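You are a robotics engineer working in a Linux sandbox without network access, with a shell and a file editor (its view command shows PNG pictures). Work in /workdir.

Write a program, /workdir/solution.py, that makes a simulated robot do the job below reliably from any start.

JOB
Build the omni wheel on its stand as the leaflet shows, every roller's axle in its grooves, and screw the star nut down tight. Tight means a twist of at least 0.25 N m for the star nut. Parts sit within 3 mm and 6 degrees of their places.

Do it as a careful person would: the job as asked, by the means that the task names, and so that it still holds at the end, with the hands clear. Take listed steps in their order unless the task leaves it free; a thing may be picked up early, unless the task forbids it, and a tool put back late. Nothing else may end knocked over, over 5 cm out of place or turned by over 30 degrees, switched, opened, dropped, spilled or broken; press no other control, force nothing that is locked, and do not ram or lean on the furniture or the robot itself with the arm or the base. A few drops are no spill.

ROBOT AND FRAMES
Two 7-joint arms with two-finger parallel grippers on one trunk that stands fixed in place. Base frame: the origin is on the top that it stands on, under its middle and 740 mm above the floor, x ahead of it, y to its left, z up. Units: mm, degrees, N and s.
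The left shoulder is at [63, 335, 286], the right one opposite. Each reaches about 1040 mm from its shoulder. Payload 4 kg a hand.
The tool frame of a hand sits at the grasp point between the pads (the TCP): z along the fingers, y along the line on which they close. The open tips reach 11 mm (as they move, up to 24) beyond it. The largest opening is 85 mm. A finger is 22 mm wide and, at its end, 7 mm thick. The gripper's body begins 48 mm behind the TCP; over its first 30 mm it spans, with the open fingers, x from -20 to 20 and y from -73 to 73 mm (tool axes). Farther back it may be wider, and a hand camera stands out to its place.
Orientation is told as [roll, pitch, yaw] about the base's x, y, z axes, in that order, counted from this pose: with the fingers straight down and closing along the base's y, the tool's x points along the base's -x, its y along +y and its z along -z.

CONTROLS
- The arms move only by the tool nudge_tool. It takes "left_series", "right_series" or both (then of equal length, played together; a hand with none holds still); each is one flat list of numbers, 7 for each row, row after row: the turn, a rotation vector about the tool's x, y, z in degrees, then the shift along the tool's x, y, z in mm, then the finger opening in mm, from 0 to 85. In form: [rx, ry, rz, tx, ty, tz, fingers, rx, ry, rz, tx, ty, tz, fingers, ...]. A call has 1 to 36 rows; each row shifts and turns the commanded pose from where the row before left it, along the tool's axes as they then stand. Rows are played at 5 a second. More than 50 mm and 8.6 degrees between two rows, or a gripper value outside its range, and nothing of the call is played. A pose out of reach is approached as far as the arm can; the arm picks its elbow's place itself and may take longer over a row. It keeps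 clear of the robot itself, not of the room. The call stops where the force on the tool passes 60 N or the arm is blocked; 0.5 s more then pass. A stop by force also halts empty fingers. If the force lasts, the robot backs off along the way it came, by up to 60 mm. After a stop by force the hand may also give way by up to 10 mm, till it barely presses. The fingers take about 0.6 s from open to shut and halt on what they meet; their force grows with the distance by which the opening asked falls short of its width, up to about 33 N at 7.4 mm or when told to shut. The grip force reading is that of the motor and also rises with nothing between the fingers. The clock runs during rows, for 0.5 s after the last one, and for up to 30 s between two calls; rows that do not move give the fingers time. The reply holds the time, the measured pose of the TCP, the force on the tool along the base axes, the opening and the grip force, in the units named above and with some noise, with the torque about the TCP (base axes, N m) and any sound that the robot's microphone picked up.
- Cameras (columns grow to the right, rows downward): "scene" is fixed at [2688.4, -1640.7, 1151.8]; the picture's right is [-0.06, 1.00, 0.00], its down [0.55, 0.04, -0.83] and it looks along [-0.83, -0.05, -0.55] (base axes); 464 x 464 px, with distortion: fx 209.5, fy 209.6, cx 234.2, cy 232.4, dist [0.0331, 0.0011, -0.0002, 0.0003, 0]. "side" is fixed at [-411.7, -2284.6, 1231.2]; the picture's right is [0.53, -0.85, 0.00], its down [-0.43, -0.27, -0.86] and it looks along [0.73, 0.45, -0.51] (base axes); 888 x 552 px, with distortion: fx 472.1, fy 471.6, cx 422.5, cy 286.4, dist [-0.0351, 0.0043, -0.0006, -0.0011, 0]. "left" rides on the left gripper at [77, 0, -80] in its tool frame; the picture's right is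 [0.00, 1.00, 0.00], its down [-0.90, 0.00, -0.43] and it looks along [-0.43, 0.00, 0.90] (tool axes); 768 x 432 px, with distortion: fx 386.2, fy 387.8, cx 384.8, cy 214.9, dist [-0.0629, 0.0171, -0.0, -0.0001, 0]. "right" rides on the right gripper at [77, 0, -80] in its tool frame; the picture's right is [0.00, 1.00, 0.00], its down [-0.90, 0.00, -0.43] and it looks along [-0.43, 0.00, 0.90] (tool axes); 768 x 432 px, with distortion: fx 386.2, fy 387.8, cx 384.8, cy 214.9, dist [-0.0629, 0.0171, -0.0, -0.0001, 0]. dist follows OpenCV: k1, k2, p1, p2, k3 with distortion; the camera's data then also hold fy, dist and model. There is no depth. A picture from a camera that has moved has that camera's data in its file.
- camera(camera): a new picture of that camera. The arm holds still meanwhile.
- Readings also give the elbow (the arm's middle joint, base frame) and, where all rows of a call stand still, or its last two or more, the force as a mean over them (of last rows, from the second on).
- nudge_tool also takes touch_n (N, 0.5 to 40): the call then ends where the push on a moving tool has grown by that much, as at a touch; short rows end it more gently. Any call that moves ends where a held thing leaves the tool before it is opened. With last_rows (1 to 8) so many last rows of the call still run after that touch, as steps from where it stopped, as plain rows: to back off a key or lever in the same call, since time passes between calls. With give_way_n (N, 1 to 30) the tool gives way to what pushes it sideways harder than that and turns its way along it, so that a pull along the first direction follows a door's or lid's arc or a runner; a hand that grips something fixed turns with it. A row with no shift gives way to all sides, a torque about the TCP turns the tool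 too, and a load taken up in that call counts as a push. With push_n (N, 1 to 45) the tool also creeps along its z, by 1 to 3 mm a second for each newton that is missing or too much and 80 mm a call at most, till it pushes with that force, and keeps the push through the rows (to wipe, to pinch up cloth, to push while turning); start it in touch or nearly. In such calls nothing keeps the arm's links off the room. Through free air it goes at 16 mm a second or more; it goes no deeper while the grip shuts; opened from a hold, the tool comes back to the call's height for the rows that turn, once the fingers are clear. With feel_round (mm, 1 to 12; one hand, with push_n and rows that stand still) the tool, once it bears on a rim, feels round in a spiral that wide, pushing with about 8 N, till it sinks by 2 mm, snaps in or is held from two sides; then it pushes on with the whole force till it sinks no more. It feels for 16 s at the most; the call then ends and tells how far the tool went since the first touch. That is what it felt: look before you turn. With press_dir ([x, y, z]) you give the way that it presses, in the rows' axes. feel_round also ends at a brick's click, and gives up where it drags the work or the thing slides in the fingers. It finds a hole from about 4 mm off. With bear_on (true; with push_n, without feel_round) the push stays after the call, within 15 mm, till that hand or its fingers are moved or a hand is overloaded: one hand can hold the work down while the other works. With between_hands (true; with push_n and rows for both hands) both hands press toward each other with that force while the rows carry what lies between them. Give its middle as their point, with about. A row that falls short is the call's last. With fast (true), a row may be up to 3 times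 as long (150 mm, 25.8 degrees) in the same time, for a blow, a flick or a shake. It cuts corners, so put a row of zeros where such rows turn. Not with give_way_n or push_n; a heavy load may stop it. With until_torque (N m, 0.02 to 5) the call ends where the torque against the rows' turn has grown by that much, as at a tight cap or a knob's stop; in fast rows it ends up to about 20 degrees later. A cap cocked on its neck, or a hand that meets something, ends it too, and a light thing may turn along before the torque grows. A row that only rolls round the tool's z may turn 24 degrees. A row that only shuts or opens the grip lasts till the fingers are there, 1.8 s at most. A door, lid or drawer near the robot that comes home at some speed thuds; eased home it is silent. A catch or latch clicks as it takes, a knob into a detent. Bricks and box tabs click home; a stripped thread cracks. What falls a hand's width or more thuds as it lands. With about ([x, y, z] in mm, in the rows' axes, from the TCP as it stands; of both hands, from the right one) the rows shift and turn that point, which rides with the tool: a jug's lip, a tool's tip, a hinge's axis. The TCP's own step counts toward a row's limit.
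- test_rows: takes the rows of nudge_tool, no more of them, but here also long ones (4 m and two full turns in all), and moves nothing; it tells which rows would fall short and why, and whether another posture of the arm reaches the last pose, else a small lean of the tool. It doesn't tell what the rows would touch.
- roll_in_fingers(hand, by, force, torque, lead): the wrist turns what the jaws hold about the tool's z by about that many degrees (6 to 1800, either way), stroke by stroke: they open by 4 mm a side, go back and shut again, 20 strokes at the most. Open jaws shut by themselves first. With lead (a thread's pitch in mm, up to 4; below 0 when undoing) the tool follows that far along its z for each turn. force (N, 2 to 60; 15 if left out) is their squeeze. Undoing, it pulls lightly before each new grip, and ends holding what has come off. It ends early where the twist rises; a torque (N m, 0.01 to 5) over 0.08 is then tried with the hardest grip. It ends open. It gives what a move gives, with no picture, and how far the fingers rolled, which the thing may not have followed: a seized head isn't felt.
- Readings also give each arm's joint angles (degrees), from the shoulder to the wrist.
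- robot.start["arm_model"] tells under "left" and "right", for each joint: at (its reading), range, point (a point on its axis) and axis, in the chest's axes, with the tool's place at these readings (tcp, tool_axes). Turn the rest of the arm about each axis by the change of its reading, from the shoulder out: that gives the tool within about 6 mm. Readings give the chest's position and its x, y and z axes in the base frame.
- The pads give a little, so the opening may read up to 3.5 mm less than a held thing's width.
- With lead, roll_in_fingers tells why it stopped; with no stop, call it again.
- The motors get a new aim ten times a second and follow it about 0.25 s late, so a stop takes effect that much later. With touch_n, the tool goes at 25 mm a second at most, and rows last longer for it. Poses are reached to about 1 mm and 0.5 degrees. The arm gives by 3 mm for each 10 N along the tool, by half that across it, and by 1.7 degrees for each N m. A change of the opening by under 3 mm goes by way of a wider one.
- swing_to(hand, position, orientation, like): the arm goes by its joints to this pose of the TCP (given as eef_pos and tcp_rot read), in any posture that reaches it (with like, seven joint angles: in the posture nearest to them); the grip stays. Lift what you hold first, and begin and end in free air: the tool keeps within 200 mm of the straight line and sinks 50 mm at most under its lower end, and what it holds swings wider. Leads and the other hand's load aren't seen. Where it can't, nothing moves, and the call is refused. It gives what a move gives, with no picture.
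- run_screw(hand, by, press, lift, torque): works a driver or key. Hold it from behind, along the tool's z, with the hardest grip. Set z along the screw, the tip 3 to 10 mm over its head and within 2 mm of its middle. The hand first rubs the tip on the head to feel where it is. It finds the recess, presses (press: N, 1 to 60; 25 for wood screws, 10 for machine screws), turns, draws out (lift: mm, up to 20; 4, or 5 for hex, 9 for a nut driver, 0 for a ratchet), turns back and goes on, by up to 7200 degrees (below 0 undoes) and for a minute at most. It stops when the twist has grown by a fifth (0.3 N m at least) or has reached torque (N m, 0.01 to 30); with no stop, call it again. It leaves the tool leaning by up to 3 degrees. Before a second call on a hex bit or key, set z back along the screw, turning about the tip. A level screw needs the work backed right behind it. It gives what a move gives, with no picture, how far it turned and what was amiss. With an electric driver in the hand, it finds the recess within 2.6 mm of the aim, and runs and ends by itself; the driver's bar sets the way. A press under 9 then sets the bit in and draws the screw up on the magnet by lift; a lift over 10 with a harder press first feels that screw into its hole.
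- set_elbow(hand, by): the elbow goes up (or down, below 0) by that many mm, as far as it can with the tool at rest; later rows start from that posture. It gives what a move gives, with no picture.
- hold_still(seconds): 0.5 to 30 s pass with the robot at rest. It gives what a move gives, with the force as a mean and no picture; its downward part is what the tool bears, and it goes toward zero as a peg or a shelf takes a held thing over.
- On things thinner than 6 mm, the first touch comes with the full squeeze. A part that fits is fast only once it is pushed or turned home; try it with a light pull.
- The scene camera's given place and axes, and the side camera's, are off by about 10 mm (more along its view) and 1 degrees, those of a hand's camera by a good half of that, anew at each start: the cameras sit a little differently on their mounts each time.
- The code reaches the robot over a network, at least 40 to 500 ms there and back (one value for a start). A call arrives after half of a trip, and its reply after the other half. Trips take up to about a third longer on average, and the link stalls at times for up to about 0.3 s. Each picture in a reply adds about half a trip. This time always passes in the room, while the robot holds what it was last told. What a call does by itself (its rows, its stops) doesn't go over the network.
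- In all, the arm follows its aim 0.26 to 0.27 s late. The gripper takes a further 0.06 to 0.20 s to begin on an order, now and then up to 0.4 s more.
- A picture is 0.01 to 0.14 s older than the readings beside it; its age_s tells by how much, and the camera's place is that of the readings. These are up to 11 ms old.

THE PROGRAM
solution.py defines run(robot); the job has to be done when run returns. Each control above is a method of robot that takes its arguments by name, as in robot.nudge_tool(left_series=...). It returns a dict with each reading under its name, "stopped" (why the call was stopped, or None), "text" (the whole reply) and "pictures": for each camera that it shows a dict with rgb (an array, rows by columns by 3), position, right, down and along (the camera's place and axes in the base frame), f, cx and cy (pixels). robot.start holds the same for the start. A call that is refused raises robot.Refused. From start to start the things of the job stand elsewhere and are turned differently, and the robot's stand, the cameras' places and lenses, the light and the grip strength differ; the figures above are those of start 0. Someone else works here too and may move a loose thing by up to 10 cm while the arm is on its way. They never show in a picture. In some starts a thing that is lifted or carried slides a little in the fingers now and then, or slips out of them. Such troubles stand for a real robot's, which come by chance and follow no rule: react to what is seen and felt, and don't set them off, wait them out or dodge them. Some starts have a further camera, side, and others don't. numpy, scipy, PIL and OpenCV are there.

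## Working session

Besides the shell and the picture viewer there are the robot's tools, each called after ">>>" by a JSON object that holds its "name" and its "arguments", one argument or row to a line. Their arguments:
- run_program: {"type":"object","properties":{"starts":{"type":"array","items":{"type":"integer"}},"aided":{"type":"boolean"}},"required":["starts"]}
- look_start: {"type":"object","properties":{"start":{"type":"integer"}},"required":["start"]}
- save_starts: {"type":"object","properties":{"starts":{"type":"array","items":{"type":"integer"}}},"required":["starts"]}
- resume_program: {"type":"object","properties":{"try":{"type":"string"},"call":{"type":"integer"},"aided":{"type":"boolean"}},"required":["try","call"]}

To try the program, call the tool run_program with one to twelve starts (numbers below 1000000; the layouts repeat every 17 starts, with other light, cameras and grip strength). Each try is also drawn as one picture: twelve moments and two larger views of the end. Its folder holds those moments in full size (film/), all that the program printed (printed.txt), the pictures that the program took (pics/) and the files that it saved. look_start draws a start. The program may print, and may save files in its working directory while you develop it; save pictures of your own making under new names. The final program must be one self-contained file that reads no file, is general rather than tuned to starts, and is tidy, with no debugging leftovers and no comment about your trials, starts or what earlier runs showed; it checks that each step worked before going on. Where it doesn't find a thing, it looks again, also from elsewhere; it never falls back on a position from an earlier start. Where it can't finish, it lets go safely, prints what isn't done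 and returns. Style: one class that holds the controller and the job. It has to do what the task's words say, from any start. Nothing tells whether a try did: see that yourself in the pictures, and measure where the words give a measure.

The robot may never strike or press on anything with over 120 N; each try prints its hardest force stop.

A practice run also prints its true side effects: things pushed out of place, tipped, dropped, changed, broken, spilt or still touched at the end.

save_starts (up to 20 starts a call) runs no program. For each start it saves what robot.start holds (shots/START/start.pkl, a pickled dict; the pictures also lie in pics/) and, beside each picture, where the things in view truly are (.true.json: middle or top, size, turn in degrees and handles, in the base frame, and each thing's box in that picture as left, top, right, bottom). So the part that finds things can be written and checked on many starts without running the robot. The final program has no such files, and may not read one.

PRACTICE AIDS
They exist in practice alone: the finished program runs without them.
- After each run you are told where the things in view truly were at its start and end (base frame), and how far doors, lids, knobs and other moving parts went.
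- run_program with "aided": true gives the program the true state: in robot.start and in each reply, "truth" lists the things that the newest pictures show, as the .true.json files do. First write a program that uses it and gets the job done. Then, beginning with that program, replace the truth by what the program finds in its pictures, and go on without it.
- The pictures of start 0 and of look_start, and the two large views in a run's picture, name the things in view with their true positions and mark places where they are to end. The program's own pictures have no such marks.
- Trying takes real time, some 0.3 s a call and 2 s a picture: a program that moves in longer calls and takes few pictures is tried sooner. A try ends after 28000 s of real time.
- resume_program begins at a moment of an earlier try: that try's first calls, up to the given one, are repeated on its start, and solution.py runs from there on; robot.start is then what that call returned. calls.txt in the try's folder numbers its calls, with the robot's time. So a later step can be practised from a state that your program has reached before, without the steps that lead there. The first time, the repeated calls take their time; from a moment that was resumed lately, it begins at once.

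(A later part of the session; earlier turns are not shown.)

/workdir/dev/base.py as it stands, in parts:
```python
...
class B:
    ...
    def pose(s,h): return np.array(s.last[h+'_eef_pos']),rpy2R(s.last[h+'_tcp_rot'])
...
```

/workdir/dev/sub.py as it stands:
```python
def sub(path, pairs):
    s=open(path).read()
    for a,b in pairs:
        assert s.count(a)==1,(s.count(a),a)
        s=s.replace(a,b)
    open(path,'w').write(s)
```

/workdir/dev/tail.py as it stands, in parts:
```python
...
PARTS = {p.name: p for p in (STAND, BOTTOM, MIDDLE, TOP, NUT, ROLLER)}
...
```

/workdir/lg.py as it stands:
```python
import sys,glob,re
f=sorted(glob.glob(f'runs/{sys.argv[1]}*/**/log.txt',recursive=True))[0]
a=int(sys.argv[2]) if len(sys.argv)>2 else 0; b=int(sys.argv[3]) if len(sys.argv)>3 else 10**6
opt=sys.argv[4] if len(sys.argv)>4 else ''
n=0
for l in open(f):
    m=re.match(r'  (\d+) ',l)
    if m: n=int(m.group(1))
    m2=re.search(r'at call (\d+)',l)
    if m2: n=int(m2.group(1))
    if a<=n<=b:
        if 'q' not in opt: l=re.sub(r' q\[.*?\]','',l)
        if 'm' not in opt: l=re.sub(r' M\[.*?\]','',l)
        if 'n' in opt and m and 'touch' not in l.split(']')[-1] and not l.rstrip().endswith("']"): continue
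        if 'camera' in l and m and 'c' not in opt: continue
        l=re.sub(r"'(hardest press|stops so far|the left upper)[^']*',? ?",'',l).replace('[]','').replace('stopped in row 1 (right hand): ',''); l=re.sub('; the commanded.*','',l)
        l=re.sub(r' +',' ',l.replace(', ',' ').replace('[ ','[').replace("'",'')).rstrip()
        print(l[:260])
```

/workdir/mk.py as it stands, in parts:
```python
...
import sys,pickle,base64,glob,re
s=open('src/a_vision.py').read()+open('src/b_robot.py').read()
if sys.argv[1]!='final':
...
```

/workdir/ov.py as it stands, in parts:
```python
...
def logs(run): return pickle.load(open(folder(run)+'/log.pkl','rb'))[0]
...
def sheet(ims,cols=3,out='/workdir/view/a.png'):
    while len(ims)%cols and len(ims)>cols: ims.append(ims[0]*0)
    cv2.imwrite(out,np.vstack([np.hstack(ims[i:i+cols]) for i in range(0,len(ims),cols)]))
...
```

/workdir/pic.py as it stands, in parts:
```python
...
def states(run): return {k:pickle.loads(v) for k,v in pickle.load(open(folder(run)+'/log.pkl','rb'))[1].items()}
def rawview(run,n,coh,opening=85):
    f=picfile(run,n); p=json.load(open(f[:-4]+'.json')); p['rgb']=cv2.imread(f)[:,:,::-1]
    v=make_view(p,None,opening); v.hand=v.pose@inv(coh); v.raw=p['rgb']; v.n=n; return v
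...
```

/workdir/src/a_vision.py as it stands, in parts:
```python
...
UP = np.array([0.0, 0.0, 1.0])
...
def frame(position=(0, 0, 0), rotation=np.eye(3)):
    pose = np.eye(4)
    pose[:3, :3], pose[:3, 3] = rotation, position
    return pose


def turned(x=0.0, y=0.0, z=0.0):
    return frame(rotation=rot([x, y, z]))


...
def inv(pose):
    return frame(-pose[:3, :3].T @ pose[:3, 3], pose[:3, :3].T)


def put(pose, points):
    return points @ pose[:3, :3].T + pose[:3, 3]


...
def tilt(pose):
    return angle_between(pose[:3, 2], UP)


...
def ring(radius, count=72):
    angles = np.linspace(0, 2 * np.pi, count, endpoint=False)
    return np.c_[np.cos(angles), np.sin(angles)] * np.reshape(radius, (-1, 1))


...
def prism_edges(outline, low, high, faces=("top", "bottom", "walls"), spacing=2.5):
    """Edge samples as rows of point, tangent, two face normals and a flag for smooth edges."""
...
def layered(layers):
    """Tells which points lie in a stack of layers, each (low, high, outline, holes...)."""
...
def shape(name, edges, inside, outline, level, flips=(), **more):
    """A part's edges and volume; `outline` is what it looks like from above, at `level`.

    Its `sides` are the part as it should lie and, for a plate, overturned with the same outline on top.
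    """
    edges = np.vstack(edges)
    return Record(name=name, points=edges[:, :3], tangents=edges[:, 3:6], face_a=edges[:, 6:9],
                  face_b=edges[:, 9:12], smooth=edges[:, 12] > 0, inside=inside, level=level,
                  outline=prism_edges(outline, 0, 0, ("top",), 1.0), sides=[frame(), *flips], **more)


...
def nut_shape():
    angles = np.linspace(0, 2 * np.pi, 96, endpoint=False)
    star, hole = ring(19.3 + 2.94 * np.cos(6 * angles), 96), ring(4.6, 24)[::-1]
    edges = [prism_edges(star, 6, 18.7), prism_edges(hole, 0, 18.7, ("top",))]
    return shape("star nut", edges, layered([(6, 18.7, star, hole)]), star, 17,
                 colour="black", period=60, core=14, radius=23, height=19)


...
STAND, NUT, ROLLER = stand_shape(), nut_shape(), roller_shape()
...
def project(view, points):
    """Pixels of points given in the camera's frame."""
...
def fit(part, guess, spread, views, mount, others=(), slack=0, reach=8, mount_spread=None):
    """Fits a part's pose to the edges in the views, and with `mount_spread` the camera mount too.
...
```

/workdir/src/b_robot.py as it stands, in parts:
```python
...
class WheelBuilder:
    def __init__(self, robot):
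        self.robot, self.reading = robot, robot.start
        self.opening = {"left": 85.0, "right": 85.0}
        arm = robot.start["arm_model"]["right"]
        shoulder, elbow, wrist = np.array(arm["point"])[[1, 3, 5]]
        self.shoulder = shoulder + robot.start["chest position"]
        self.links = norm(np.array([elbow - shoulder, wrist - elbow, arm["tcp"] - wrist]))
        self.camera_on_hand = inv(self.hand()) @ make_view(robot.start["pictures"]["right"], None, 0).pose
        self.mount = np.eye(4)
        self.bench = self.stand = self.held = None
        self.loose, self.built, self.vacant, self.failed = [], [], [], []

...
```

```bash
cd /workdir && for d in runs/033_*; do echo "== $d $(grep -B1 -E '^let_go .60' $(find $d -name log.txt) | tail -2 | head -1 | grep -o 'M\[[^]]*\]')"; grep -h '^!!' $(find $d -name log.txt) | cut -c1-150; done; grep -n "add_nut" $(find runs/033_start104 -name log.txt)
```

```text
== runs/033_start100 M[-0.24, -0.61, 0.57]
!! Mishap the white plate slipped (call 206)
!! see_on_stand -> None (call 219)
== runs/033_start101 M[0.46, -0.5, 0.6]
== runs/033_start102 M[-0.02, -0.31, 0.41]
== runs/033_start103 M[0.36, -0.67, 0.66]
== runs/033_start104 
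!! Mishap the white plate slipped (call 195)
!! see_on_stand -> None (call 208)
!! Mishap the roller slipped (call 260)
!! touch_roller -> None (call 269)
!! Mishap the star nut slipped (call 424)
!! see_on_stand -> None (call 435)
!! Mishap nothing bears the star nut (call 467)
!! see_on_stand -> None (call 483)
!! Mishap nothing bears the star nut (call 521)
!! see_on_stand -> None (call 537)
!! Mishap nothing bears the star nut (call 568)
!! see_on_stand -> None (call 585)
!! Mishap nothing bears the star nut (call 631)
!! see_on_stand -> None (call 648)
!! Mishap nothing bears the star nut (call 687)
!! see_on_stand -> None (call 703)
!! Unfinished the star nut does not go into its place (call 715)
== runs/033_start105 M[0.1, 0.35, 0.37]
== runs/033_start106 M[-0.06, 0.36, 0.4]
!! Mishap the star nut slipped (call 376)
!! see_on_stand -> None (call 387)
== runs/033_start107 M[0.0, -0.12, 0.66]
== runs/033_start108 M[-0.05, -0.19, 0.55]
!! Mishap the roller slipped (call 163)
!! touch_roller -> None (call 172)
== runs/033_start109 M[-0.49, 0.36, 0.55]
== runs/033_start110 M[0.16, -0.07, 0.58]
!! Refused swing_to it found no way there; nothing moved {'hand': 'right', 'position': [497.16579880306097, -80.30850044755032, 225.0], 'orientation':
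== runs/033_start111 M[0.34, -0.11, 0.41]
!! Refused swing_to it found no way there; nothing moved {'hand': 'right', 'position': [509.6499213829502, -83.88878357962709, 225.0], 'orientation': 
!! Refused swing_to it found no way there; nothing moved {'hand': 'right', 'position': [509.6499213829502, -83.88878357962709, 225.0], 'orientation': 
670:add_nut [] at call 412
```

```bash
cd /workdir && python3 lg.py 033_start104 412 530 | cut -c1-170 | awk '!/fit/ || /s0\.[6-9]|s1\./' | head -150
```

```text
 fit yellow plate [522.2 -106. 95.2] h3.1 t0.2 d[0.3 -0.3 -0.6][0.1 0.2 -0.1] s0.96
add_nut at call 412
fetch [star nut ] at call 412
 413 nudge1 t781.9 [475.5 -84.1 225.2] [0.3 27.1 154.2] F[-0.1 -0.1 0.5] w57.9
 414 swing0 t789.5 [716.7 -246.2 224.6] [-2.6 1.1 -131.0] F[-0.1 0.0 -0.1] w57.9
 415 nudge6 t791.3 [715.4 -246.3 123.4] [-2.6 1.1 -131.0] F[0.9 0.8 -0.2] w57.9
 417 nudge6 t793.4 [644.0 -329.1 120.7] [-2.6 1.3 -131.1] F[0.6 0.1 -0.7] w57.9
 fit star nut [642.9 -324.1 9.8] h47.6 t1.5 d[0.5 -0.5 1.7][-1.2 0.5 -1.4] s0.90
grasp [star nut ] at call 418
 419 nudge2 {touch_n: 6} t797.6 [645.0 -324.9 39.6] [-1.4 0.5 -132.6] F[-0.9 0.3 -0.6] w57.9
 420 nudge2 t798.7 [643.8 -324.4 37.0] [-1.5 0.5 -132.6] F[-0.2 -0.7 -0.1] w57.9
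 421 nudge3 t800.4 [643.2 -324.4 37.7] [-1.2 0.9 -132.6] F[-1.3 -0.3 2.7] w40.3
 422 nudge1 {touch_n: 15} t801.4 [643.7 -324.7 46.8] [-1.1 0.9 -132.6] F[-0.5 0.4 0.2] w40.3
 423 nudge3 t802.7 [643.6 -324.6 46.7] [-1.2 0.9 -132.6] F[-0.4 -0.2 -0.8] w40.3
 424 nudge5 t805.2 [644.8 -266.1 132.4] [-1.1 0.9 -132.6] F[0.6 0.7 0.0] w0.3 stopped in row 5 (right hand): the held thing left the tool
!! Mishap the star nut slipped (call 424)
free_hand [] at call 424
let_go [16.3 40] at call 424
 425 nudge3 t806.9 [644.8 -266.1 132.4] [-1.1 0.9 -132.6] F[0.1 -0.4 0.2] w15.9
 426 nudge4 t808.3 [645.2 -266.6 172.4] [-1.1 1.0 -132.6] F[0.5 -0.6 0.4] w15.9
 427 nudge2 t809.4 [644.8 -266.8 225.4] [-1.1 1.0 -132.6] F[-0.6 -0.7 -0.1] w15.9
follow_stand at call 427
 428 swing0 t814.6 [488.1 -106.1 325.7] [0.0 24.8 -179.8] F[-0.3 0.1 0.0] w15.9
 429 nudge4 t816.1 [488.9 -106.7 326.2] [0.2 25.1 179.9] F[-0.7 -0.3 -1.0] w85.5
 fit stand [521.2 -105.6 -0.1] h3.2 t0.4 d[-0.7 0.1 -0.1][0.2 0.3 0. ] s0.87
 fit stand [521.2 -105.6 -0.1] h3.2 t0.4 d[-0.3 -0.1 -0.1][0.2 0.3 -0.8] s0.86
see_on_stand [star nut 120.0 134.0] at call 430
 431 swing0 t817.8 [487.4 -106.1 273.4] [0.2 25.1 179.9] F[0.3 0.3 -0.2] w85.5
 432 nudge4 t819.3 [488.4 -106.5 273.8] [-0.1 24.7 -179.7] F[0.3 0.9 -0.6] w85.5
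 434 nudge4 t821.2 [526.8 -106.9 273.4] [-0.1 25.2 179.7] F[0.0 0.8 0.0] w85.5
 fit star nut [524.4 -106.6 127.1] h15.0 t3.8 d[2.3 -1.4 -0.9][1.9 3.3 1.8] s0.66
 fit star nut [524.5 -106.7 126.6] h31.9 t3.1 d[1.7 -2.3 -1.4][1.8 2.5 -1.3] s0.61
 fit star nut [523.9 -106.5 123.7] h53.5 t3.0 d[0.6 -2.1 -4.3][2.5 1.8 0.2] s0.60
!! see_on_stand -> None (call 435)
search [star nut] at call 435
follow_stand at call 435
 436 swing0 t823.0 [488.2 -106.4 326.1] [-0.2 25.3 179.7] F[0.3 0.1 0.3] w85.5
 437 nudge4 t824.5 [488.5 -106.5 325.6] [0.3 25.0 -179.6] F[-0.2 0.4 -0.3] w85.5
 fit stand [521.4 -105.6 -0.1] h3.2 t0.4 d[-0.4 0.2 -0.1][0.2 0.3 0. ] s0.80
 fit stand [521.4 -105.6 -0.1] h3.2 t0.4 d[-0.1 -0.1 -0.1][0.2 0.3 -0.8] s0.81
survey [] at call 438
 439 swing0 t827.9 [527.4 -200.4 336.0] [-0.2 25.2 179.8] F[-0.9 -0.8 0.4] w85.5
 440 nudge4 t829.3 [527.2 -200.8 334.9] [0.3 25.0 -180.0] F[-0.2 0.8 0.4] w85.5
 442 swing0 t832.2 [727.6 -200.9 335.3] [0.0 24.8 179.8] F[-0.7 0.0 0.3] w85.5
 443 nudge4 t833.6 [726.3 -200.3 336.1] [0.3 25.3 -179.5] F[-0.2 0.7 0.6] w85.5
 445 swing0 t837.8 [237.2 -210.7 335.4] [-0.2 24.8 -179.9] F[-0.5 -0.1 0.6] w85.5
 446 nudge4 t839.2 [237.2 -210.5 335.3] [0.2 25.2 179.7] F[-0.2 -0.5 0.4] w85.5
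 fit star nut [557.8 -293.1 4.5] h40.5 t7.2 d[-2.2 -2.2 -2.5][-5.2 4.9 -1.2] s0.89
 fit star nut [558.9 -293.4 -2.9] h40.2 t1.6 d[-4. 1.7 -9.9][1.6 -0.1 -1.8] s0.87
 fit star nut [478.2 -165.1 0.9] h20.5 t25.4 d[3.3 -4.3 -8.2][-5.8 -6.2 -0.6] s0.62
 fit star nut [482.4 -94. 9. ] h12.0 t2.4 d[0.4 -0.1 2. ][-0.5 -2.3 -6.1] s0.80
fetch [star nut ] at call 447
 448 swing0 t848.5 [641.3 -208.2 225.0] [5.3 -5.0 -139.5] F[-1.4 0.0 -0.7] w85.5
 449 nudge6 t850.4 [643.0 -206.5 106.8] [5.3 -5.0 -139.5] F[0.6 0.9 0.6] w58.6
 451 nudge6 t852.5 [557.4 -279.0 114.6] [5.1 -4.6 -139.5] F[-0.1 -0.1 0.1] w58.6
 fit star nut [558.5 -293.8 -5.9] h39.9 t1.2 d[ 0.9 -0. -10.4][6.5 -4.5 -0.8] s0.77
 fit star nut [558.6 -293.3 -5.2] h40.2 t2.4 d[-0.9 -11.9 -6.9][-19.5 -0.9 -0.6] s0.61
grasp [star nut ] at call 452
 453 nudge3 {touch_n: 6} t857.5 [558.7 -294.3 24.3] [-0.8 -0.2 -139.9] F[-0.2 0.0 0.1] w58.6
 454 nudge2 t858.5 [559.3 -295.1 22.4] [-1.3 -0.3 -139.9] F[0.3 -1.2 -0.2] w58.6
 455 nudge3 t860.2 [559.2 -295.1 23.0] [-1.1 -0.1 -140.0] F[-0.3 -0.8 3.0] w40.1
 456 nudge1 {touch_n: 15} t861.2 [559.1 -295.1 32.0] [-1.1 -0.2 -140.0] F[-0.7 1.1 0.3] w40.1
 457 nudge3 t862.5 [558.9 -295.1 31.7] [-1.1 -0.2 -140.0] F[0.5 0.2 -0.5] w40.1
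 458 nudge6 t864.4 [560.4 -295.6 131.8] [-1.1 -0.2 -140.0] F[0.6 0.4 -0.4] w40.1
 fit star nut [561.3 -294.9 103.5] h39.9 t1.7 d[1.3 -0.8 0.6][-2.2 -1.8 0.1] s0.69
grasp -> True
thread_on [ 128.5] at call 459
 460 nudge3 t865.9 [560.2 -294.4 225.2] [-1.1 -0.2 -140.0] F[-0.3 0.4 -0.7] w40.1
 461 swing0 t867.9 [523.0 -106.9 224.8] [-2.0 -1.6 -116.7] F[-1.1 -0.4 -0.5] w40.1
 462 nudge5 t869.5 [521.4 -106.4 182.4] [-2.1 -1.8 -116.8] F[0.5 -0.5 -0.8] w40.1
 fit star nut [520.8 -106.3 153.9] h63.2 t1.0 d[-0.4 0.1 -0.4][0.1 0.7 0.1] s0.68
 464 nudge1 {touch_n: 8} t871.0 [523.0 -107.2 168.7] [-2.1 -1.0 -116.8] F[0.1 -0.8 -0.6] w40.1
 465 nudge2 t872.0 [523.1 -107.1 169.1] [-2.1 -1.0 -116.8] F[-0.4 -0.1 0.3] w40.1
 466 nudge1 {touch_n: 8} t873.5 [522.6 -106.4 148.7] [-2.1 -0.6 -116.8] F[0.3 -0.3 0.0] w40.1
 467 nudge3 t874.8 [521.9 -106.9 178.9] [-2.1 -0.5 -116.8] F[0.7 0.0 -0.8] w40.1
!! Mishap nothing bears the star nut (call 467)
free_hand [] at call 467
set_down at call 467
 468 nudge1 {touch_n: 20} t875.6 [521.8 -106.9 178.6] [-2.1 -0.6 -116.8] F[0.0 0.0 -0.8] w40.1
 469 nudge2 t877.0 [522.2 -107.1 225.8] [-2.1 -0.6 -116.8] F[-0.1 -0.6 -0.5] w40.1
 470 swing0 t878.7 [490.0 -274.0 224.6] [0.1 0.2 -145.9] F[0.2 -1.1 0.0] w40.1
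 471 nudge7 t880.8 [488.7 -274.4 95.7] [-0.1 -0.2 -145.8] F[0.0 0.2 0.3] w40.1
 472 nudge2 {touch_n: 4} t884.3 [489.8 -274.0 23.4] [-0.1 -0.1 -145.8] F[-0.3 0.1 0.7] w40.1
let_go [56.1 40] at call 472
 473 nudge3 t885.8 [489.8 -274.0 23.4] [-0.1 -0.1 -145.8] F[0.0 -0.1 0.5] w55.7
 474 nudge4 t887.2 [489.5 -274.2 63.1] [-0.1 -0.1 -145.8] F[-1.0 -0.3 -0.6] w55.7
 475 nudge4 t888.7 [489.8 -276.0 225.2] [-0.1 0.0 -145.8] F[0.1 -1.1 0.3] w55.7
follow_stand at call 475
 476 swing0 t893.2 [488.3 -106.1 325.4] [0.2 24.8 -179.9] F[-0.4 -1.3 -0.1] w55.7
 477 nudge4 t894.7 [489.4 -106.3 326.3] [-0.3 25.1 179.9] F[-0.6 -0.2 0.1] w85.3
 fit stand [521.3 -105.8 -0.1] h3.3 t0.4 d[-0.6 -0.1 -0.1][0.2 0.3 0.1] s0.87
 fit stand [521.3 -105.8 -0.1] h3.3 t0.4 d[-0.3 -0.3 -0.1][0.2 0.3 -0.7] s0.87
see_on_stand [star nut 120.0 134.0] at call 478
 479 swing0 t896.4 [487.6 -106.7 273.1] [-0.3 25.0 179.9] F[-0.5 -1.0 -1.0] w85.3
 480 nudge4 t897.9 [488.2 -106.0 274.1] [0.2 24.8 -179.9] F[-0.7 -0.5 0.8] w85.3
 482 nudge4 t899.8 [527.0 -106.2 274.0] [0.1 25.3 -179.9] F[-0.1 0.7 -0.7] w85.3
 fit star nut [523.5 -106.1 120.9] h1.6 t2.9 d[1.6 -0.4 -7.1][1. 2.7 -1.7] s0.65
 fit star nut [524.2 -106.3 124.9] h57.0 t3.5 d[0.9 -2.2 -3.1][3.3 1.2 3.7] s0.62
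!! see_on_stand -> None (call 483)
search [star nut] at call 483
follow_stand at call 483
 484 swing0 t901.6 [488.3 -105.8 326.3] [-0.3 25.2 179.9] F[0.3 0.2 0.0] w85.3
 485 nudge4 t903.1 [488.0 -106.9 325.0] [0.2 24.8 -179.9] F[0.2 0.1 -0.5] w85.3
 fit stand [521.4 -105.6 -0.1] h3.2 t0.4 d[-0.4 0.1 -0.1][0.2 0.3 0. ] s0.84
 fit stand [521.4 -105.6 -0.1] h3.2 t0.4 d[-0.1 -0.2 -0.1][0.2 0.3 -0.8] s0.83
survey [] at call 486
 487 swing0 t906.4 [527.7 -201.0 336.2] [0.1 24.8 -180.0] F[0.6 -0.2 0.0] w85.3
 488 nudge4 t907.9 [526.8 -200.2 334.7] [-0.3 25.1 179.8] F[0.4 -0.3 -0.2] w85.3
 490 swing0 t910.7 [726.8 -201.1 335.2] [-0.3 25.0 179.8] F[0.7 -0.5 -0.1] w85.3
 491 nudge4 t912.2 [727.5 -200.0 336.1] [0.2 24.8 -180.0] F[0.7 0.8 -0.1] w85.3
 493 swing0 t916.3 [237.2 -210.8 336.0] [0.1 24.9 -180.0] F[0.2 -0.1 0.8] w85.3
 494 nudge4 t917.8 [237.3 -210.6 336.0] [0.1 24.9 -180.0] F[-0.1 -0.2 0.5] w85.3
 fit star nut [489.4 -273.9 3.5] h34.3 t7.5 d[-2.5 -0.6 -3.5][-2.2 7.2 -1.6] s0.85
 fit star nut [486.5 -273. -11. ] h34.8 t2.9 d[ 5.9 -8. -18. ][-2.1 -1.9 -1.2] s0.66
 fit star nut [473.4 -264.3 10.5] h33.8 t22.4 d[0.4 1.2 2. ][0.6 0.7 -2.6] s0.60
 fit star nut [476.3 -272.2 -8.1] h39.9 t27.3 d[ 8.5 -7.3 -13.2][6.6 2.1 1.4] s0.62
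 fit star nut [487.2 -277.3 1. ] h35.4 t23.7 d[11.5 -7.6 -5.3][-12.4 -20. -5. ] s0.69
 fit star nut [485.1 -277.1 4.3] h32.4 t23.3 d[2.4 -2.4 -5.2][-1.3 -2.7 -5. ] s0.78
 fit star nut [490.4 -273. 1.9] h39.1 t28.2 d[1.2 -5.8 -8.3][-8.1 -2.1 0.6] s0.90
 fit star nut [480.8 -265.9 11.9] h35.6 t19.0 d[1.3 -1.3 3.8][-8.7 -0.1 1.4] s0.70
fetch [star nut ] at call 495
 496 swing0 t927.3 [549.6 -336.7 224.7] [2.6 -7.2 -145.9] F[0.1 0.1 -0.3] w85.3
 497 nudge6 t929.1 [548.6 -335.3 119.8] [1.9 -7.1 -145.4] F[-0.5 0.5 0.1] w58.0
 499 nudge6 t931.2 [499.6 -263.2 114.7] [2.3 -6.9 -145.6] F[-0.6 0.5 -0.5] w58.0
 fit star nut [489.4 -273.8 -6.1] h33.7 t1.1 d[1.3 0.5 -9.5][3.4 -7. -0.7] s0.84
 fit star nut [489.8 -273.5 -5.4] h33.7 t1.0 d[-7.7 0. -12.4][1. -0.1 -2.3] s0.84
 501 nudge3 t933.8 [499.0 -261.3 225.2] [2.3 -6.9 -145.5] F[1.1 0.2 -0.2] w58.0
 502 swing0 t935.2 [582.0 -214.1 224.3] [-0.9 -0.1 -146.3] F[-0.3 -0.2 1.1] w58.0
 503 nudge6 t937.1 [583.2 -213.8 107.7] [-1.2 0.3 -146.3] F[0.4 0.3 0.0] w58.0
 505 nudge6 t939.2 [490.3 -274.6 107.4] [-0.9 0.0 -146.3] F[0.1 -0.4 1.1] w58.0
 fit star nut [489.6 -273.7 -5.5] h33.8 t1.0 d[-0.3 -0. -0.1][-0.3 0.8 0.1] s0.81
grasp [star nut ] at call 506
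 507 nudge2 {touch_n: 6} t943.5 [488.5 -274.9 24.0] [-0.8 -0.5 -146.3] F[-1.2 -0.2 -0.8] w58.0
 508 nudge2 t944.5 [490.8 -274.5 23.2] [-0.7 -0.5 -146.3] F[-0.7 0.3 -0.3] w58.0
 509 nudge2 t945.6 [489.6 -273.9 22.8] [-0.5 -0.9 -146.3] F[0.2 -0.7 0.0] w58.0
 510 nudge3 t947.3 [489.7 -274.0 22.9] [-0.5 -0.9 -146.3] F[0.4 0.0 0.8] w40.1
 511 nudge1 {touch_n: 15} t948.3 [490.1 -273.2 32.8] [-0.5 -0.9 -146.3] F[0.0 0.0 0.1] w40.1
 512 nudge3 t949.6 [489.9 -273.2 32.4] [-0.5 -0.9 -146.3] F[-0.2 -0.6 -0.5] w40.1
 513 nudge6 t951.5 [491.0 -274.0 130.8] [-0.5 -0.9 -146.3] F[-0.5 0.4 -0.9] w40.1
 fit star nut [490.8 -273.9 101.9] h33.9 t0.9 d[0.2 0.4 -0.6][-0.6 -0. 0.2] s0.71
grasp -> True
thread_on [ 128.5] at call 514
 515 nudge3 t953.0 [491.5 -272.5 225.8] [-0.5 -0.9 -146.3] F[1.1 0.2 -0.7] w40.1
 516 swing0 t954.8 [522.6 -106.7 225.0] [-0.5 -0.1 -117.1] F[0.6 0.8 -0.2] w40.1
 517 nudge5 t956.4 [522.0 -106.7 181.5] [-0.2 -0.4 -117.1] F[0.4 -0.7 -0.3] w40.1
 fit star nut [522.3 -106.5 152.8] h63.2 t0.4 d[0.1 -0. 0.1][-0.1 -0.2 -0. ] s0.71
 519 nudge1 {touch_n: 8} t957.8 [522.2 -107.1 169.2] [-0.7 -0.3 -117.1] F[0.7 0.2 -0.3] w40.1
 520 nudge1 {touch_n: 8} t959.3 [522.7 -106.5 149.8] [-0.7 -0.3 -117.1] F[-0.4 0.4 0.3] w40.1
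 521 nudge3 t960.6 [522.4 -106.2 179.7] [-0.7 -0.3 -117.1] F[-0.5 -0.6 -1.7] w40.1
!! Mishap nothing bears the star nut (call 521)
```

```bash
cd /workdir && cat pic.py; ls runs/033_start104 runs/033_start104/pics | head -20; ls dev; ls runs/033_start104/pics | grep -E '^4[1-9]|^50' | grep png | tr '\n' ' '
```

```text
"""pic.py run n... [rRUN n...] -> view/a.png raw pictures at camera calls"""
from ov import *
def picfile(run,n):
    cams=[int(l.split()[0]) for l in open(folder(run)+'/log.txt') if l.split()[1:2]==['camera']]
    return sorted(glob.glob(folder(run)+'/pics/*_right.png'),key=lambda n:int(os.path.basename(n).split('_')[0]))[-len(cams):][cams.index(n)]
def cams(run): return [int(l.split()[0]) for l in open(folder(run)+'/log.txt') if l.split()[1:2]==['camera']]
def states(run): return {k:pickle.loads(v) for k,v in pickle.load(open(folder(run)+'/log.pkl','rb'))[1].items()}
def rawview(run,n,coh,opening=85):
    f=picfile(run,n); p=json.load(open(f[:-4]+'.json')); p['rgb']=cv2.imread(f)[:,:,::-1]
    v=make_view(p,None,opening); v.hand=v.pose@inv(coh); v.raw=p['rgb']; v.n=n; return v
if __name__=='__main__':
    run=sys.argv[1]; ims=[]
    for a in sys.argv[2:]:
        if a.startswith('r'): run=a[1:]; continue
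        n=min(c for c in cams(run) if c>=int(a)); im=cv2.imread(picfile(run,n)); s=float(os.environ.get('S',1))
        im=cv2.resize(im,None,fx=s,fy=s,interpolation=cv2.INTER_AREA); cv2.putText(im,f"{run} {n}",(4,14),0,.5,(0,255,0),1); ims.append(im)
    sheet(ims,2)
runs/033_start104:
calls.txt
film
film.png
log.pkl
log.txt
pics
printed.txt
solution.py

runs/033_start104/pics:
000_left.json
000_left.png
000_right.json
000_right.png
000_scene.json
000_scene.png
000_side.json
000_side.png
006_right.json
a_vision_v4.py
a_vision_v5.py
b_robot_hook.py
b_robot_v1.py
b_robot_v2.py
b_robot_v3.py
b_robot_v4.py
b_robot_v5_allright.py
b_robot_v6.py
b_robot_v7.py
ba.py
base.py
cam.py
e1.py
e2.py
e3.py
e4.py
e5.py
e6.py
e7.py
e8.py
ed30.py
ed31.py
ed32.py
kin.py
meas.pkl
meas2.pkl
measure.py
measure2.py
o1.py
o10.py
o11.py
o12.py
o13.py
o14.py
o15.py
o16.py
o17.py
o18.pkl
o18.py
o19.py
o2.py
o20.py
o21.py
o22.py
o23.py
o3.py
o4.py
o5.py
o6.py
o7.py
o8.py
o9.py
off.py
rec_new.py
sub.py
t1.py
t2.py
t3.py
t4.py
tail.py
truth.pkl
vis.py
415_right.png 419_right.png 434_right.png 441_right.png 445_right.png 457_right.png 462_right.png 464_right.png 476_right.png 479_right.png 481_right.png 485_right.png 488_right.png 491_right.png 494_right.png 497_right.png 499_right.png 506_right.png 
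```

```bash
cd /workdir && cat ov.py; cat > dev/o24.py <<'E'
import sys; sys.path.insert(0,'.')
from pic import *
run='033_start104'; S=states(run); s=S[412]
ims=[]
for n,p in [(416,(643,-324,22)),(418,(643,-324,22)),(441,(559,-294,10)),(444,(559,-294,10)),(450,(559,-294,10)),(452,(559,-294,10)),(459,(561,-295,118)),(498,(489,-274,10))]:
    v=rawview(run,n,s['camera_on_hand']); cam=v.pose@s['mount']; q=put(inv(cam),np.array(p,float)); c=project(v,q); r=int(40*387/q[2])
    im=cv2.getRectSubPix(np.ascontiguousarray(v.raw[:,:,::-1]),(2*r,2*r),tuple(c)); im=cv2.resize(im,(300,300),interpolation=cv2.INTER_CUBIC); im=(255*(im/255)**.6).astype(np.uint8); cv2.putText(im,str(n),(4,14),0,.5,(0,255,0),1); ims.append(im)
sheet(ims,4)
E
python3 dev/o24.py
```

```text
"""ov.py run n[:part[:k]] ... -> view/a.png : overlays of logged fits, cropped"""
import sys,glob,pickle,json,os; sys.path.insert(0,'/workdir/src')
from a_vision import *
PARTS={p.name:p for p in (STAND,BOTTOM,MIDDLE,TOP,NUT,ROLLER)}
def folder(run): return os.path.dirname(sorted(glob.glob(f'/workdir/runs/{run}*/**/log.pkl',recursive=True))[0])
def logs(run): return pickle.load(open(folder(run)+'/log.pkl','rb'))[0]
def viewof(run,e):
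    cams=[int(l.split()[0]) for l in open(folder(run)+'/log.txt') if l.split()[1:2]==['camera']]
    f=sorted(glob.glob(folder(run)+'/pics/*_right.png'),key=lambda n:int(os.path.basename(n).split('_')[0]))[-len(cams):][cams.index(e['n'])]
    p=json.load(open(f[:-4]+'.json')); p['rgb']=cv2.imread(f)[:,:,::-1]
    v=make_view(p,e['hand'],e['opening']); v.raw=p['rgb']; return v
def draw(v,part,pose,mount,others,size=500,gamma=.7):
    cam=v.pose@mount; i=visible_edges(part,pose,v,cam,others); px=project(v,put(inv(cam)@pose,part.points[i]))
    al=project(v,put(inv(cam)@pose,part.points)); lo=np.clip(al.min(0),0,[768,432]); hi=np.clip(al.max(0),0,[768,432]); c=(lo+hi)/2; h=max(hi-lo)/2*1.15+22; k=size/(2*h)
    M=np.array([[k,0,-k*(c[0]-h)],[0,k,-k*(c[1]-h)]]); im=cv2.warpAffine(np.ascontiguousarray((255*(v.raw[:,:,::-1]/255)**gamma).astype(np.uint8)),M,(size,size),flags=cv2.INTER_CUBIC)
    for q in px@M[:,:2].T+M[:,2]: cv2.circle(im,tuple(np.round(q*16).astype(int)),16,(0,255,0),-1,cv2.LINE_AA,4)
    return im
def sheet(ims,cols=3,out='/workdir/view/a.png'):
    while len(ims)%cols and len(ims)>cols: ims.append(ims[0]*0)
    cv2.imwrite(out,np.vstack([np.hstack(ims[i:i+cols]) for i in range(0,len(ims),cols)]))
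if __name__=='__main__':
    ims=[]; run=sys.argv[1]
    for a in sys.argv[2:]:
        if a.startswith('r'): run=a[1:]; continue
        a=a.split(':'); es=[e for e in logs(run) if e['n']==int(a[0]) and (len(a)<2 or a[1] in e['part'])]
        e=es[int(a[2]) if len(a)>2 else 0]
        im=draw(viewof(run,e),PARTS[e['part']],e['pose'],e['mount'],[(PARTS[n],p) for n,p in e['others']],int(os.environ.get('S',420)))
        cv2.putText(im,f"{run} {e['n']} s{e['support']:.2f}",(4,14),0,.5,(255,255,0),1); ims.append(im)
    sheet(ims)
```

View /workdir/view/a.png

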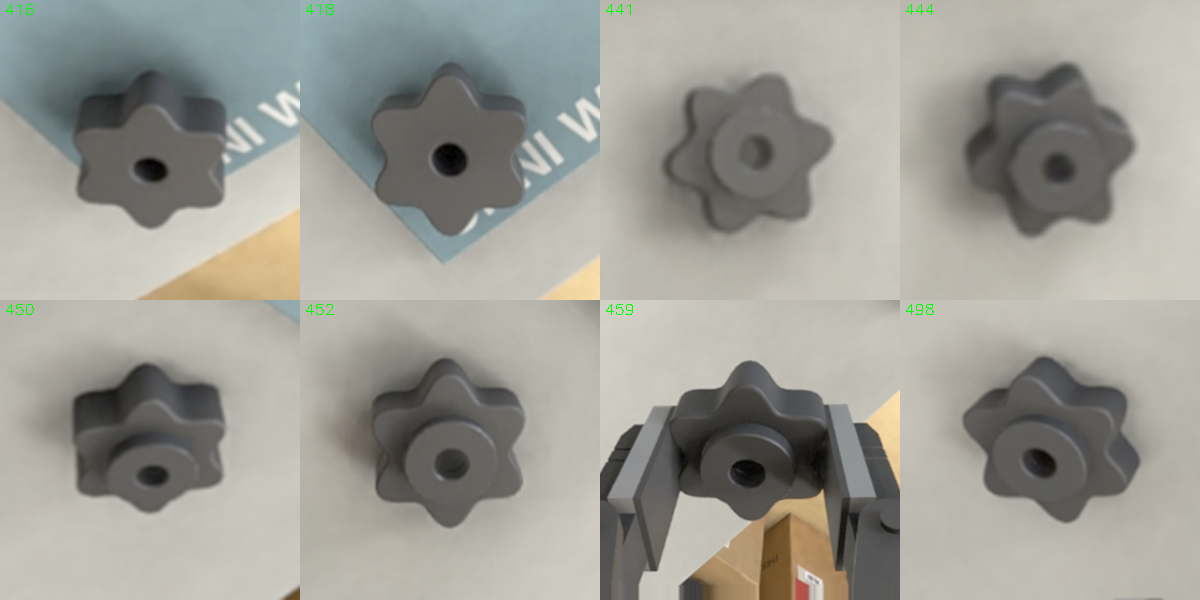

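```bash
cd /workdir && cp src/a_vision.py dev/a_vision_v8.py && cp src/b_robot.py dev/b_robot_v8.py && python3 - <<'E'
import sys; sys.path.insert(0,'dev')
from sub import sub
sub('src/a_vision.py',[
('''    star, hole = ring(19.3 + 2.94 * np.cos(6 * angles), 96), ring(4.6, 24)[::-1]
    edges = [prism_edges(star, 6, 18.7), prism_edges(hole, 0, 18.7, ("top",))]
    return shape("star nut", edges, layered([(6, 18.7, star, hole)]), star, 17,
                 colour="black", period=60, core=14, radius=23, height=19)
''','''    star, hub, hole = ring(19.3 + 2.94 * np.cos(6 * angles), 96), ring(11.7, 48), ring(4.6, 24)[::-1]
    edges = [prism_edges(star, 6, 18.7), prism_edges(hub, 0, 6, ("bottom",)),
             prism_edges(hole, 0, 18.7, ("top", "bottom"))]
    flip = frame(UP * (6 + 18.7)) @ turned(x=180)
    return shape("star nut", edges, layered([(0, 6, hub, hole), (6, 18.7, star, hole)]), star, 17, [flip],
                 colour="black", period=60, core=14, radius=23, height=19)
'''),
("Its `sides` are the part as it should lie and, for a plate, overturned with the same outline on top.",
 "Its `sides` are the part as it should lie and, if flat, overturned with the same outline on top."),
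])
E
cat > dev/o25.py <<'E'
import sys; sys.path.insert(0,'.')
from pic import *
from multiprocessing import Pool
def one(run):
    S=states(run); s=S[max(S)]; out=[]; best={}
    for e in logs(run):
        if e['part']=='star nut' and e['support']>.7 and e['pose'][2,3]<30 and tilt(e['pose'])<15:
            k=(e['n'],e['first'][0])
            if k not in best or e['support']>best[k]['support']: best[k]=e
    for (n,f),e in best.items():
        vs=[rawview(run,n,s['camera_on_hand'],e['opening'])]
        if f!=n: vs.insert(0,rawview(run,f,s['camera_on_hand'],e['first'][2]))
        rs=[fit(NUT,e['guess']@side,e['spread'],vs,e['mount'],[(PARTS[a],p) for a,p in e['others']],*e['a']) for side in NUT.sides]
        out.append(f"{n}{'*' if f!=n else ''}:{e['support']:.2f}>{rs[0].support:.2f}/{rs[1].support:.2f}")
    return run[4:]+' '+' '.join(out[:14])
runs=sorted(os.path.basename(d) for d in glob.glob('runs/03[23]_*'))
with Pool(4) as p: print('\n'.join(p.map(one,runs)))
E
python3 dev/o25.py; for r in 032_start94 033_start106 033_start111; do awk '/^add_nut/{f=1} f&&/^grasp \[/{g=3} g>0{print; g--}' runs/$r/log.txt | cut -c1-150; done
```

```text
start87 30:0.86>0.87/0.64 387*:0.91>0.89/0.61
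start88 33:0.90>0.91/0.68 358*:0.84>0.88/0.56
start90 33:0.94>0.94/0.67 353*:0.94>0.93/0.64
start91 30:1.00>1.00/0.74 375*:0.91>0.91/0.63
start92 33:0.95>0.95/0.69 397*:0.85>0.80/0.55
start93 30:0.97>0.97/0.67 33:0.95>0.96/0.66 358*:0.87>0.86/0.53
start94 33:0.97>0.97/0.69 352*:0.94>0.94/0.66
start95 33:0.91>0.92/0.66 369*:0.89>0.89/0.59
start96 30:0.98>0.98/0.73 33:0.95>0.96/0.65 350*:0.94>0.94/0.63
start97 33:0.90>0.90/0.66 342*:0.92>0.92/0.63
start98 35:0.93>0.93/0.67 346*:0.90>0.90/0.63
start99 61:0.96>0.96/0.69 426*:0.93>0.93/0.62
start100 30:0.98>0.98/0.73 33:0.92>0.92/0.63 403*:0.82>0.80/0.51 413:0.91>0.89/0.63 419*:0.83>0.82/0.62
start101 33:0.95>0.95/0.67 348*:0.88>0.87/0.58
start102 30:0.89>0.85/0.67 346*:0.93>0.93/0.38
start103 
start104 30:0.96>0.96/0.67 33:0.90>0.90/0.59 418*:0.90>0.89/0.61 441:0.89>0.89/0.89 444:0.87>0.87/0.94 447:0.80>0.80/0.62 452*:0.77>0.78/0.82 489:0.85>0.85/0.86 500*:0.84>0.84/0.88 500:0.84>0.84/0.91 506*:0.81>0.79/0.81 543:0.86>0.84/0.82 554*:0.83>0.83/0.87 591:0.85>0.84/0.85
start105 33:0.95>0.96/0.66 356*:0.88>0.88/0.58
start106 35:0.96>0.95/0.67 367*:0.97>0.97/0.65 393:0.72>0.72/0.72 396:0.94>0.94/0.68 404*:0.86>0.87/0.55
start107 28:0.94>0.85/0.79 31:0.94>0.94/0.68 379*:0.91>0.92/0.60
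start108 30:1.00>1.00/0.73 33:0.94>0.94/0.43 411*:0.85>0.85/0.61
start109 33:0.95>0.94/0.69 366*:0.82>0.82/0.55
start110 30:0.97>0.97/0.67 33:0.97>0.97/0.67 351*:0.84>0.79/0.55
start111 33:0.98>0.98/0.69 364*:0.94>0.94/0.65
grasp ['star nut', ''] at call 352
  353 nudge2 {'touch_n': 6} t675.0 [962.2, -214.8, 30.5] [-7.7, 49.2, -151.4] F[0.9, 0.0, 1.3] M[-0.07, 0.07, 0.02] w58.0 q[-3, 85, 0, 23, -48, 42, 63
  354 nudge2  t676.2 [963.0, -213.7, 28.0] [-7.8, 49.1, -151.5] F[0.7, 0.1, -0.1] M[0.04, 0.08, 0.01] w58.0 q[-3, 85, 0, 22, -48, 42, 62]  
grasp ['star nut', ''] at call 367
  368 nudge3 {'touch_n': 6} t646.6 [965.1, -275.1, 30.2] [-2.1, 42.7, -176.1] F[0.3, 1.0, -0.2] M[0.01, 0.02, -0.02] w57.4 q[3, 76, 4, 37, -14, 24, 12
  369 nudge2  t647.6 [969.8, -276.7, 30.0] [-2.1, 42.8, -176.1] F[0.4, -0.6, -0.3] M[0.02, 0.01, 0.01] w57.4 q[3, 78, 4, 35, -14, 25, 11]  
grasp ['star nut', ''] at call 404
  405 nudge2 {'touch_n': 6} t702.0 [901.4, -215.3, 41.3] [0.5, 32.9, -175.2] F[0.4, -0.5, 0.6] M[0.0, 0.02, 0.0] w58.0 q[10, 70, 4, 45, 0, 33, -5]  
  406 nudge2  t703.0 [903.3, -214.7, 39.5] [0.5, 32.9, -174.7] F[1.3, -0.5, 0.6] M[0.01, 0.01, -0.01] w58.0 q[10, 70, 3, 44, 0, 33, -4]  
grasp ['star nut', ''] at call 364
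  365 nudge2 {'touch_n': 6} t675.9 [958.8, -215.3, 29.7] [-7.7, 49.0, -151.3] F[-0.6, 0.7, -0.2] M[0.02, -0.02, 0.01] w58.1 q[-3, 84, -2, 25, -47, 42,
  366 nudge2  t677.0 [962.4, -213.6, 28.4] [-7.7, 49.0, -151.3] F[-0.4, -0.2, 0.2] M[-0.02, -0.02, -0.01] w58.1 q[-3, 85, -1, 22, -47, 43, 62]  
```

```bash
cd /workdir && cat > dev/o26.py <<'E'
import sys; sys.path.insert(0,'.')
from pic import *
from multiprocessing import Pool
run='033_start104'; S=states(run); s=S[max(S)]; best={}
for e in logs(run):
    if e['part']=='star nut' and e['support']>.7 and e['pose'][2,3]<8 and tilt(e['pose'])<15 and e['n']>430:
        k=(e['n'],e['first'][0])
        if k not in best or e['support']>best[k]['support']: best[k]=e
D=[]
for (n,f),e in best.items():
    vs=[rawview(run,n,s['camera_on_hand'],e['opening'])]
    if f!=n: vs.insert(0,rawview(run,f,s['camera_on_hand'],e['first'][2]))
    D.append((e,vs))
print([e['n'] for e,_ in D])
def one(a):
    r,z0=a
    angles = np.linspace(0, 2 * np.pi, 96, endpoint=False)
    star, hub, hole = ring(19.3 + 2.94 * np.cos(6 * angles), 96), ring(r, 48), ring(4.6, 24)[::-1]
    edges = [prism_edges(star, 6, 18.7), prism_edges(hub, z0, 6, ("bottom",)), prism_edges(hole, z0, 18.7, ("top", "bottom"))]
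    N=shape("star nut", edges, layered([(z0, 6, hub, hole), (6, 18.7, star, hole)]), star, 17)
    return a,np.round([fit(N,e['pose']@NUT.sides[1],e['spread'],vs,e['mount'],[],*e['a']).support for e,vs in D],2)
with Pool(4) as p:
    for a,v in p.map(one,list(product((11.3,11.7,12.1,12.5),(-.6,0,.6)))): print(a,v.mean().round(3),v)
E
python3 dev/o26.py; grep -n "HAND_BOXES\|-60" dev/e[1-7].py | head; cat dev/e7.py
```

```text
[441, 444, 452, 489, 500, 500, 506, 543, 554, 591, 594, 602, 606, 612, 617, 654, 660, 665, 665, 671, 709, 715]
(11.3, -0.6) 0.818 [0.86 0.94 0.78 0.87 0.86 0.87 0.84 0.86 0.84 0.86 0.56 0.83 0.84 0.74
 0.83 0.9  0.67 0.85 0.85 0.82 0.9  0.63]
(11.3, 0) 0.812 [0.83 0.96 0.8  0.85 0.84 0.86 0.83 0.85 0.84 0.86 0.53 0.82 0.83 0.74
 0.83 0.89 0.68 0.84 0.86 0.82 0.88 0.63]
(11.3, 0.6) 0.818 [0.85 0.95 0.84 0.85 0.84 0.86 0.85 0.83 0.86 0.84 0.54 0.86 0.82 0.75
 0.85 0.89 0.7  0.84 0.86 0.83 0.88 0.6 ]
(11.7, -0.6) 0.801 [0.84 0.94 0.77 0.86 0.8  0.85 0.81 0.82 0.81 0.88 0.55 0.85 0.86 0.72
 0.81 0.86 0.65 0.82 0.83 0.8  0.87 0.62]
(11.7, 0) 0.822 [0.84 0.95 0.82 0.85 0.87 0.92 0.81 0.83 0.87 0.86 0.55 0.88 0.87 0.73
 0.86 0.84 0.68 0.85 0.9  0.83 0.87 0.61]
(11.7, 0.6) 0.852 [0.87 0.95 0.87 0.85 0.93 0.95 0.91 0.83 0.94 0.88 0.55 0.94 0.88 0.72
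 0.92 0.84 0.68 0.91 0.95 0.91 0.85 0.62]
(12.1, -0.6) 0.795 [0.92 0.9  0.77 0.88 0.79 0.84 0.78 0.84 0.8  0.88 0.54 0.83 0.86 0.73
 0.8  0.89 0.61 0.78 0.83 0.77 0.86 0.6 ]
(12.1, 0) 0.815 [0.92 0.92 0.85 0.87 0.86 0.88 0.85 0.84 0.83 0.87 0.53 0.87 0.86 0.72
 0.85 0.89 0.56 0.83 0.87 0.83 0.86 0.57]
(12.1, 0.6) 0.848 [0.92 0.93 0.89 0.86 0.92 0.95 0.93 0.82 0.93 0.85 0.51 0.95 0.86 0.74
 0.91 0.9  0.61 0.92 0.96 0.87 0.84 0.59]
(12.5, -0.6) 0.779 [0.89 0.86 0.79 0.85 0.8  0.81 0.75 0.77 0.79 0.83 0.55 0.79 0.84 0.7
 0.8  0.88 0.65 0.79 0.79 0.78 0.85 0.57]
(12.5, 0) 0.782 [0.9  0.88 0.82 0.84 0.8  0.82 0.75 0.76 0.78 0.84 0.54 0.8  0.85 0.72
 0.79 0.87 0.68 0.78 0.79 0.77 0.84 0.59]
(12.5, 0.6) 0.792 [0.9  0.91 0.82 0.84 0.84 0.83 0.78 0.77 0.82 0.85 0.52 0.82 0.85 0.75
 0.83 0.89 0.6  0.81 0.82 0.77 0.85 0.55]
dev/e4.py:4:    grasp = min((upright @ grip_pose(NUT, azimuth, 0) for azimuth in GRIPS[NUT.name].azimuths), key=lambda pose: abs(b.posture(pose)[0][6]-60))
# stress test: every plate is overturned before it is wanted
import random
def main(b):
    rnd = random.Random(int(abs(b.reading['right_eef_pos'][0]*10)))
    def truth():
        t = b.robot.camera(camera='scene').get('truth', []); t = t['things'] if isinstance(t, dict) else t
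        say('TRUTH', [(x['centre'], x.get('tilt')) for x in t if 'wheel plate' in x['name']])
    def overturn(part):
        keep = GRIPS[part.name]
        flip = [g for g in (righting_grips(TOP, 45, (-30,), (1.5, 12), (50, 89)) if part is TOP else keep) if g.lean < 0]
        def plan():
            item = b.lying(part)[0] if hasattr(b, 'lying') else [i for i in b.loose if i.part is part][0]
            item.pose = item.pose @ part.sides[1]; GRIPS[part.name] = flip
            grip = b.plan_grip(item, None, [], 0)[1]; GRIPS[part.name] = keep
            return item, grip
        try:
            item, grip = plan()
            if grip is None or b.strain(item.pose @ grip.pose) > 300:
                item.pose = item.pose @ part.sides[1]
                b.fetch(part, b.next_seat()); b.lay_aside(); b.survey([part]); item, grip = plan()
            r = b.recognise(part, item.pose, b.approach(item, grip), [6, 6, 6, 5, 5, 6], but=item, slack=20)
            say('!! seen with tilt', tilt(r.pose))
            item.pose = r.pose @ part.sides[1]; vacant = [*b.vacant, levelled(r.pose)]
            if b.grasp(item, grip):
                b.vacant = vacant
                b.lay_aside(); b.vacant = vacant
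            say(f"!! OVERTURNED {part.name} (call {N[0]})")
        except Exception: say(traceback.format_exc()); b.free_hand()
        GRIPS[part.name] = keep
        b.search(part)
    _add = WheelBuilder.add_plate; _lay = WheelBuilder.lay_aside
    def lay_aside(self): _lay(self); say('!! laid aside', N[0]); truth()
    def add_plate(self, part): overturn(part); _add(self, part)
    WheelBuilder.add_plate = add_plate; WheelBuilder.lay_aside = lay_aside
    if SHORT: WheelBuilder.add_rollers = lambda self, t: None; WheelBuilder.add_nut = WheelBuilder.tighten_nut = lambda self: None
    b.build()
SHORT = True
```

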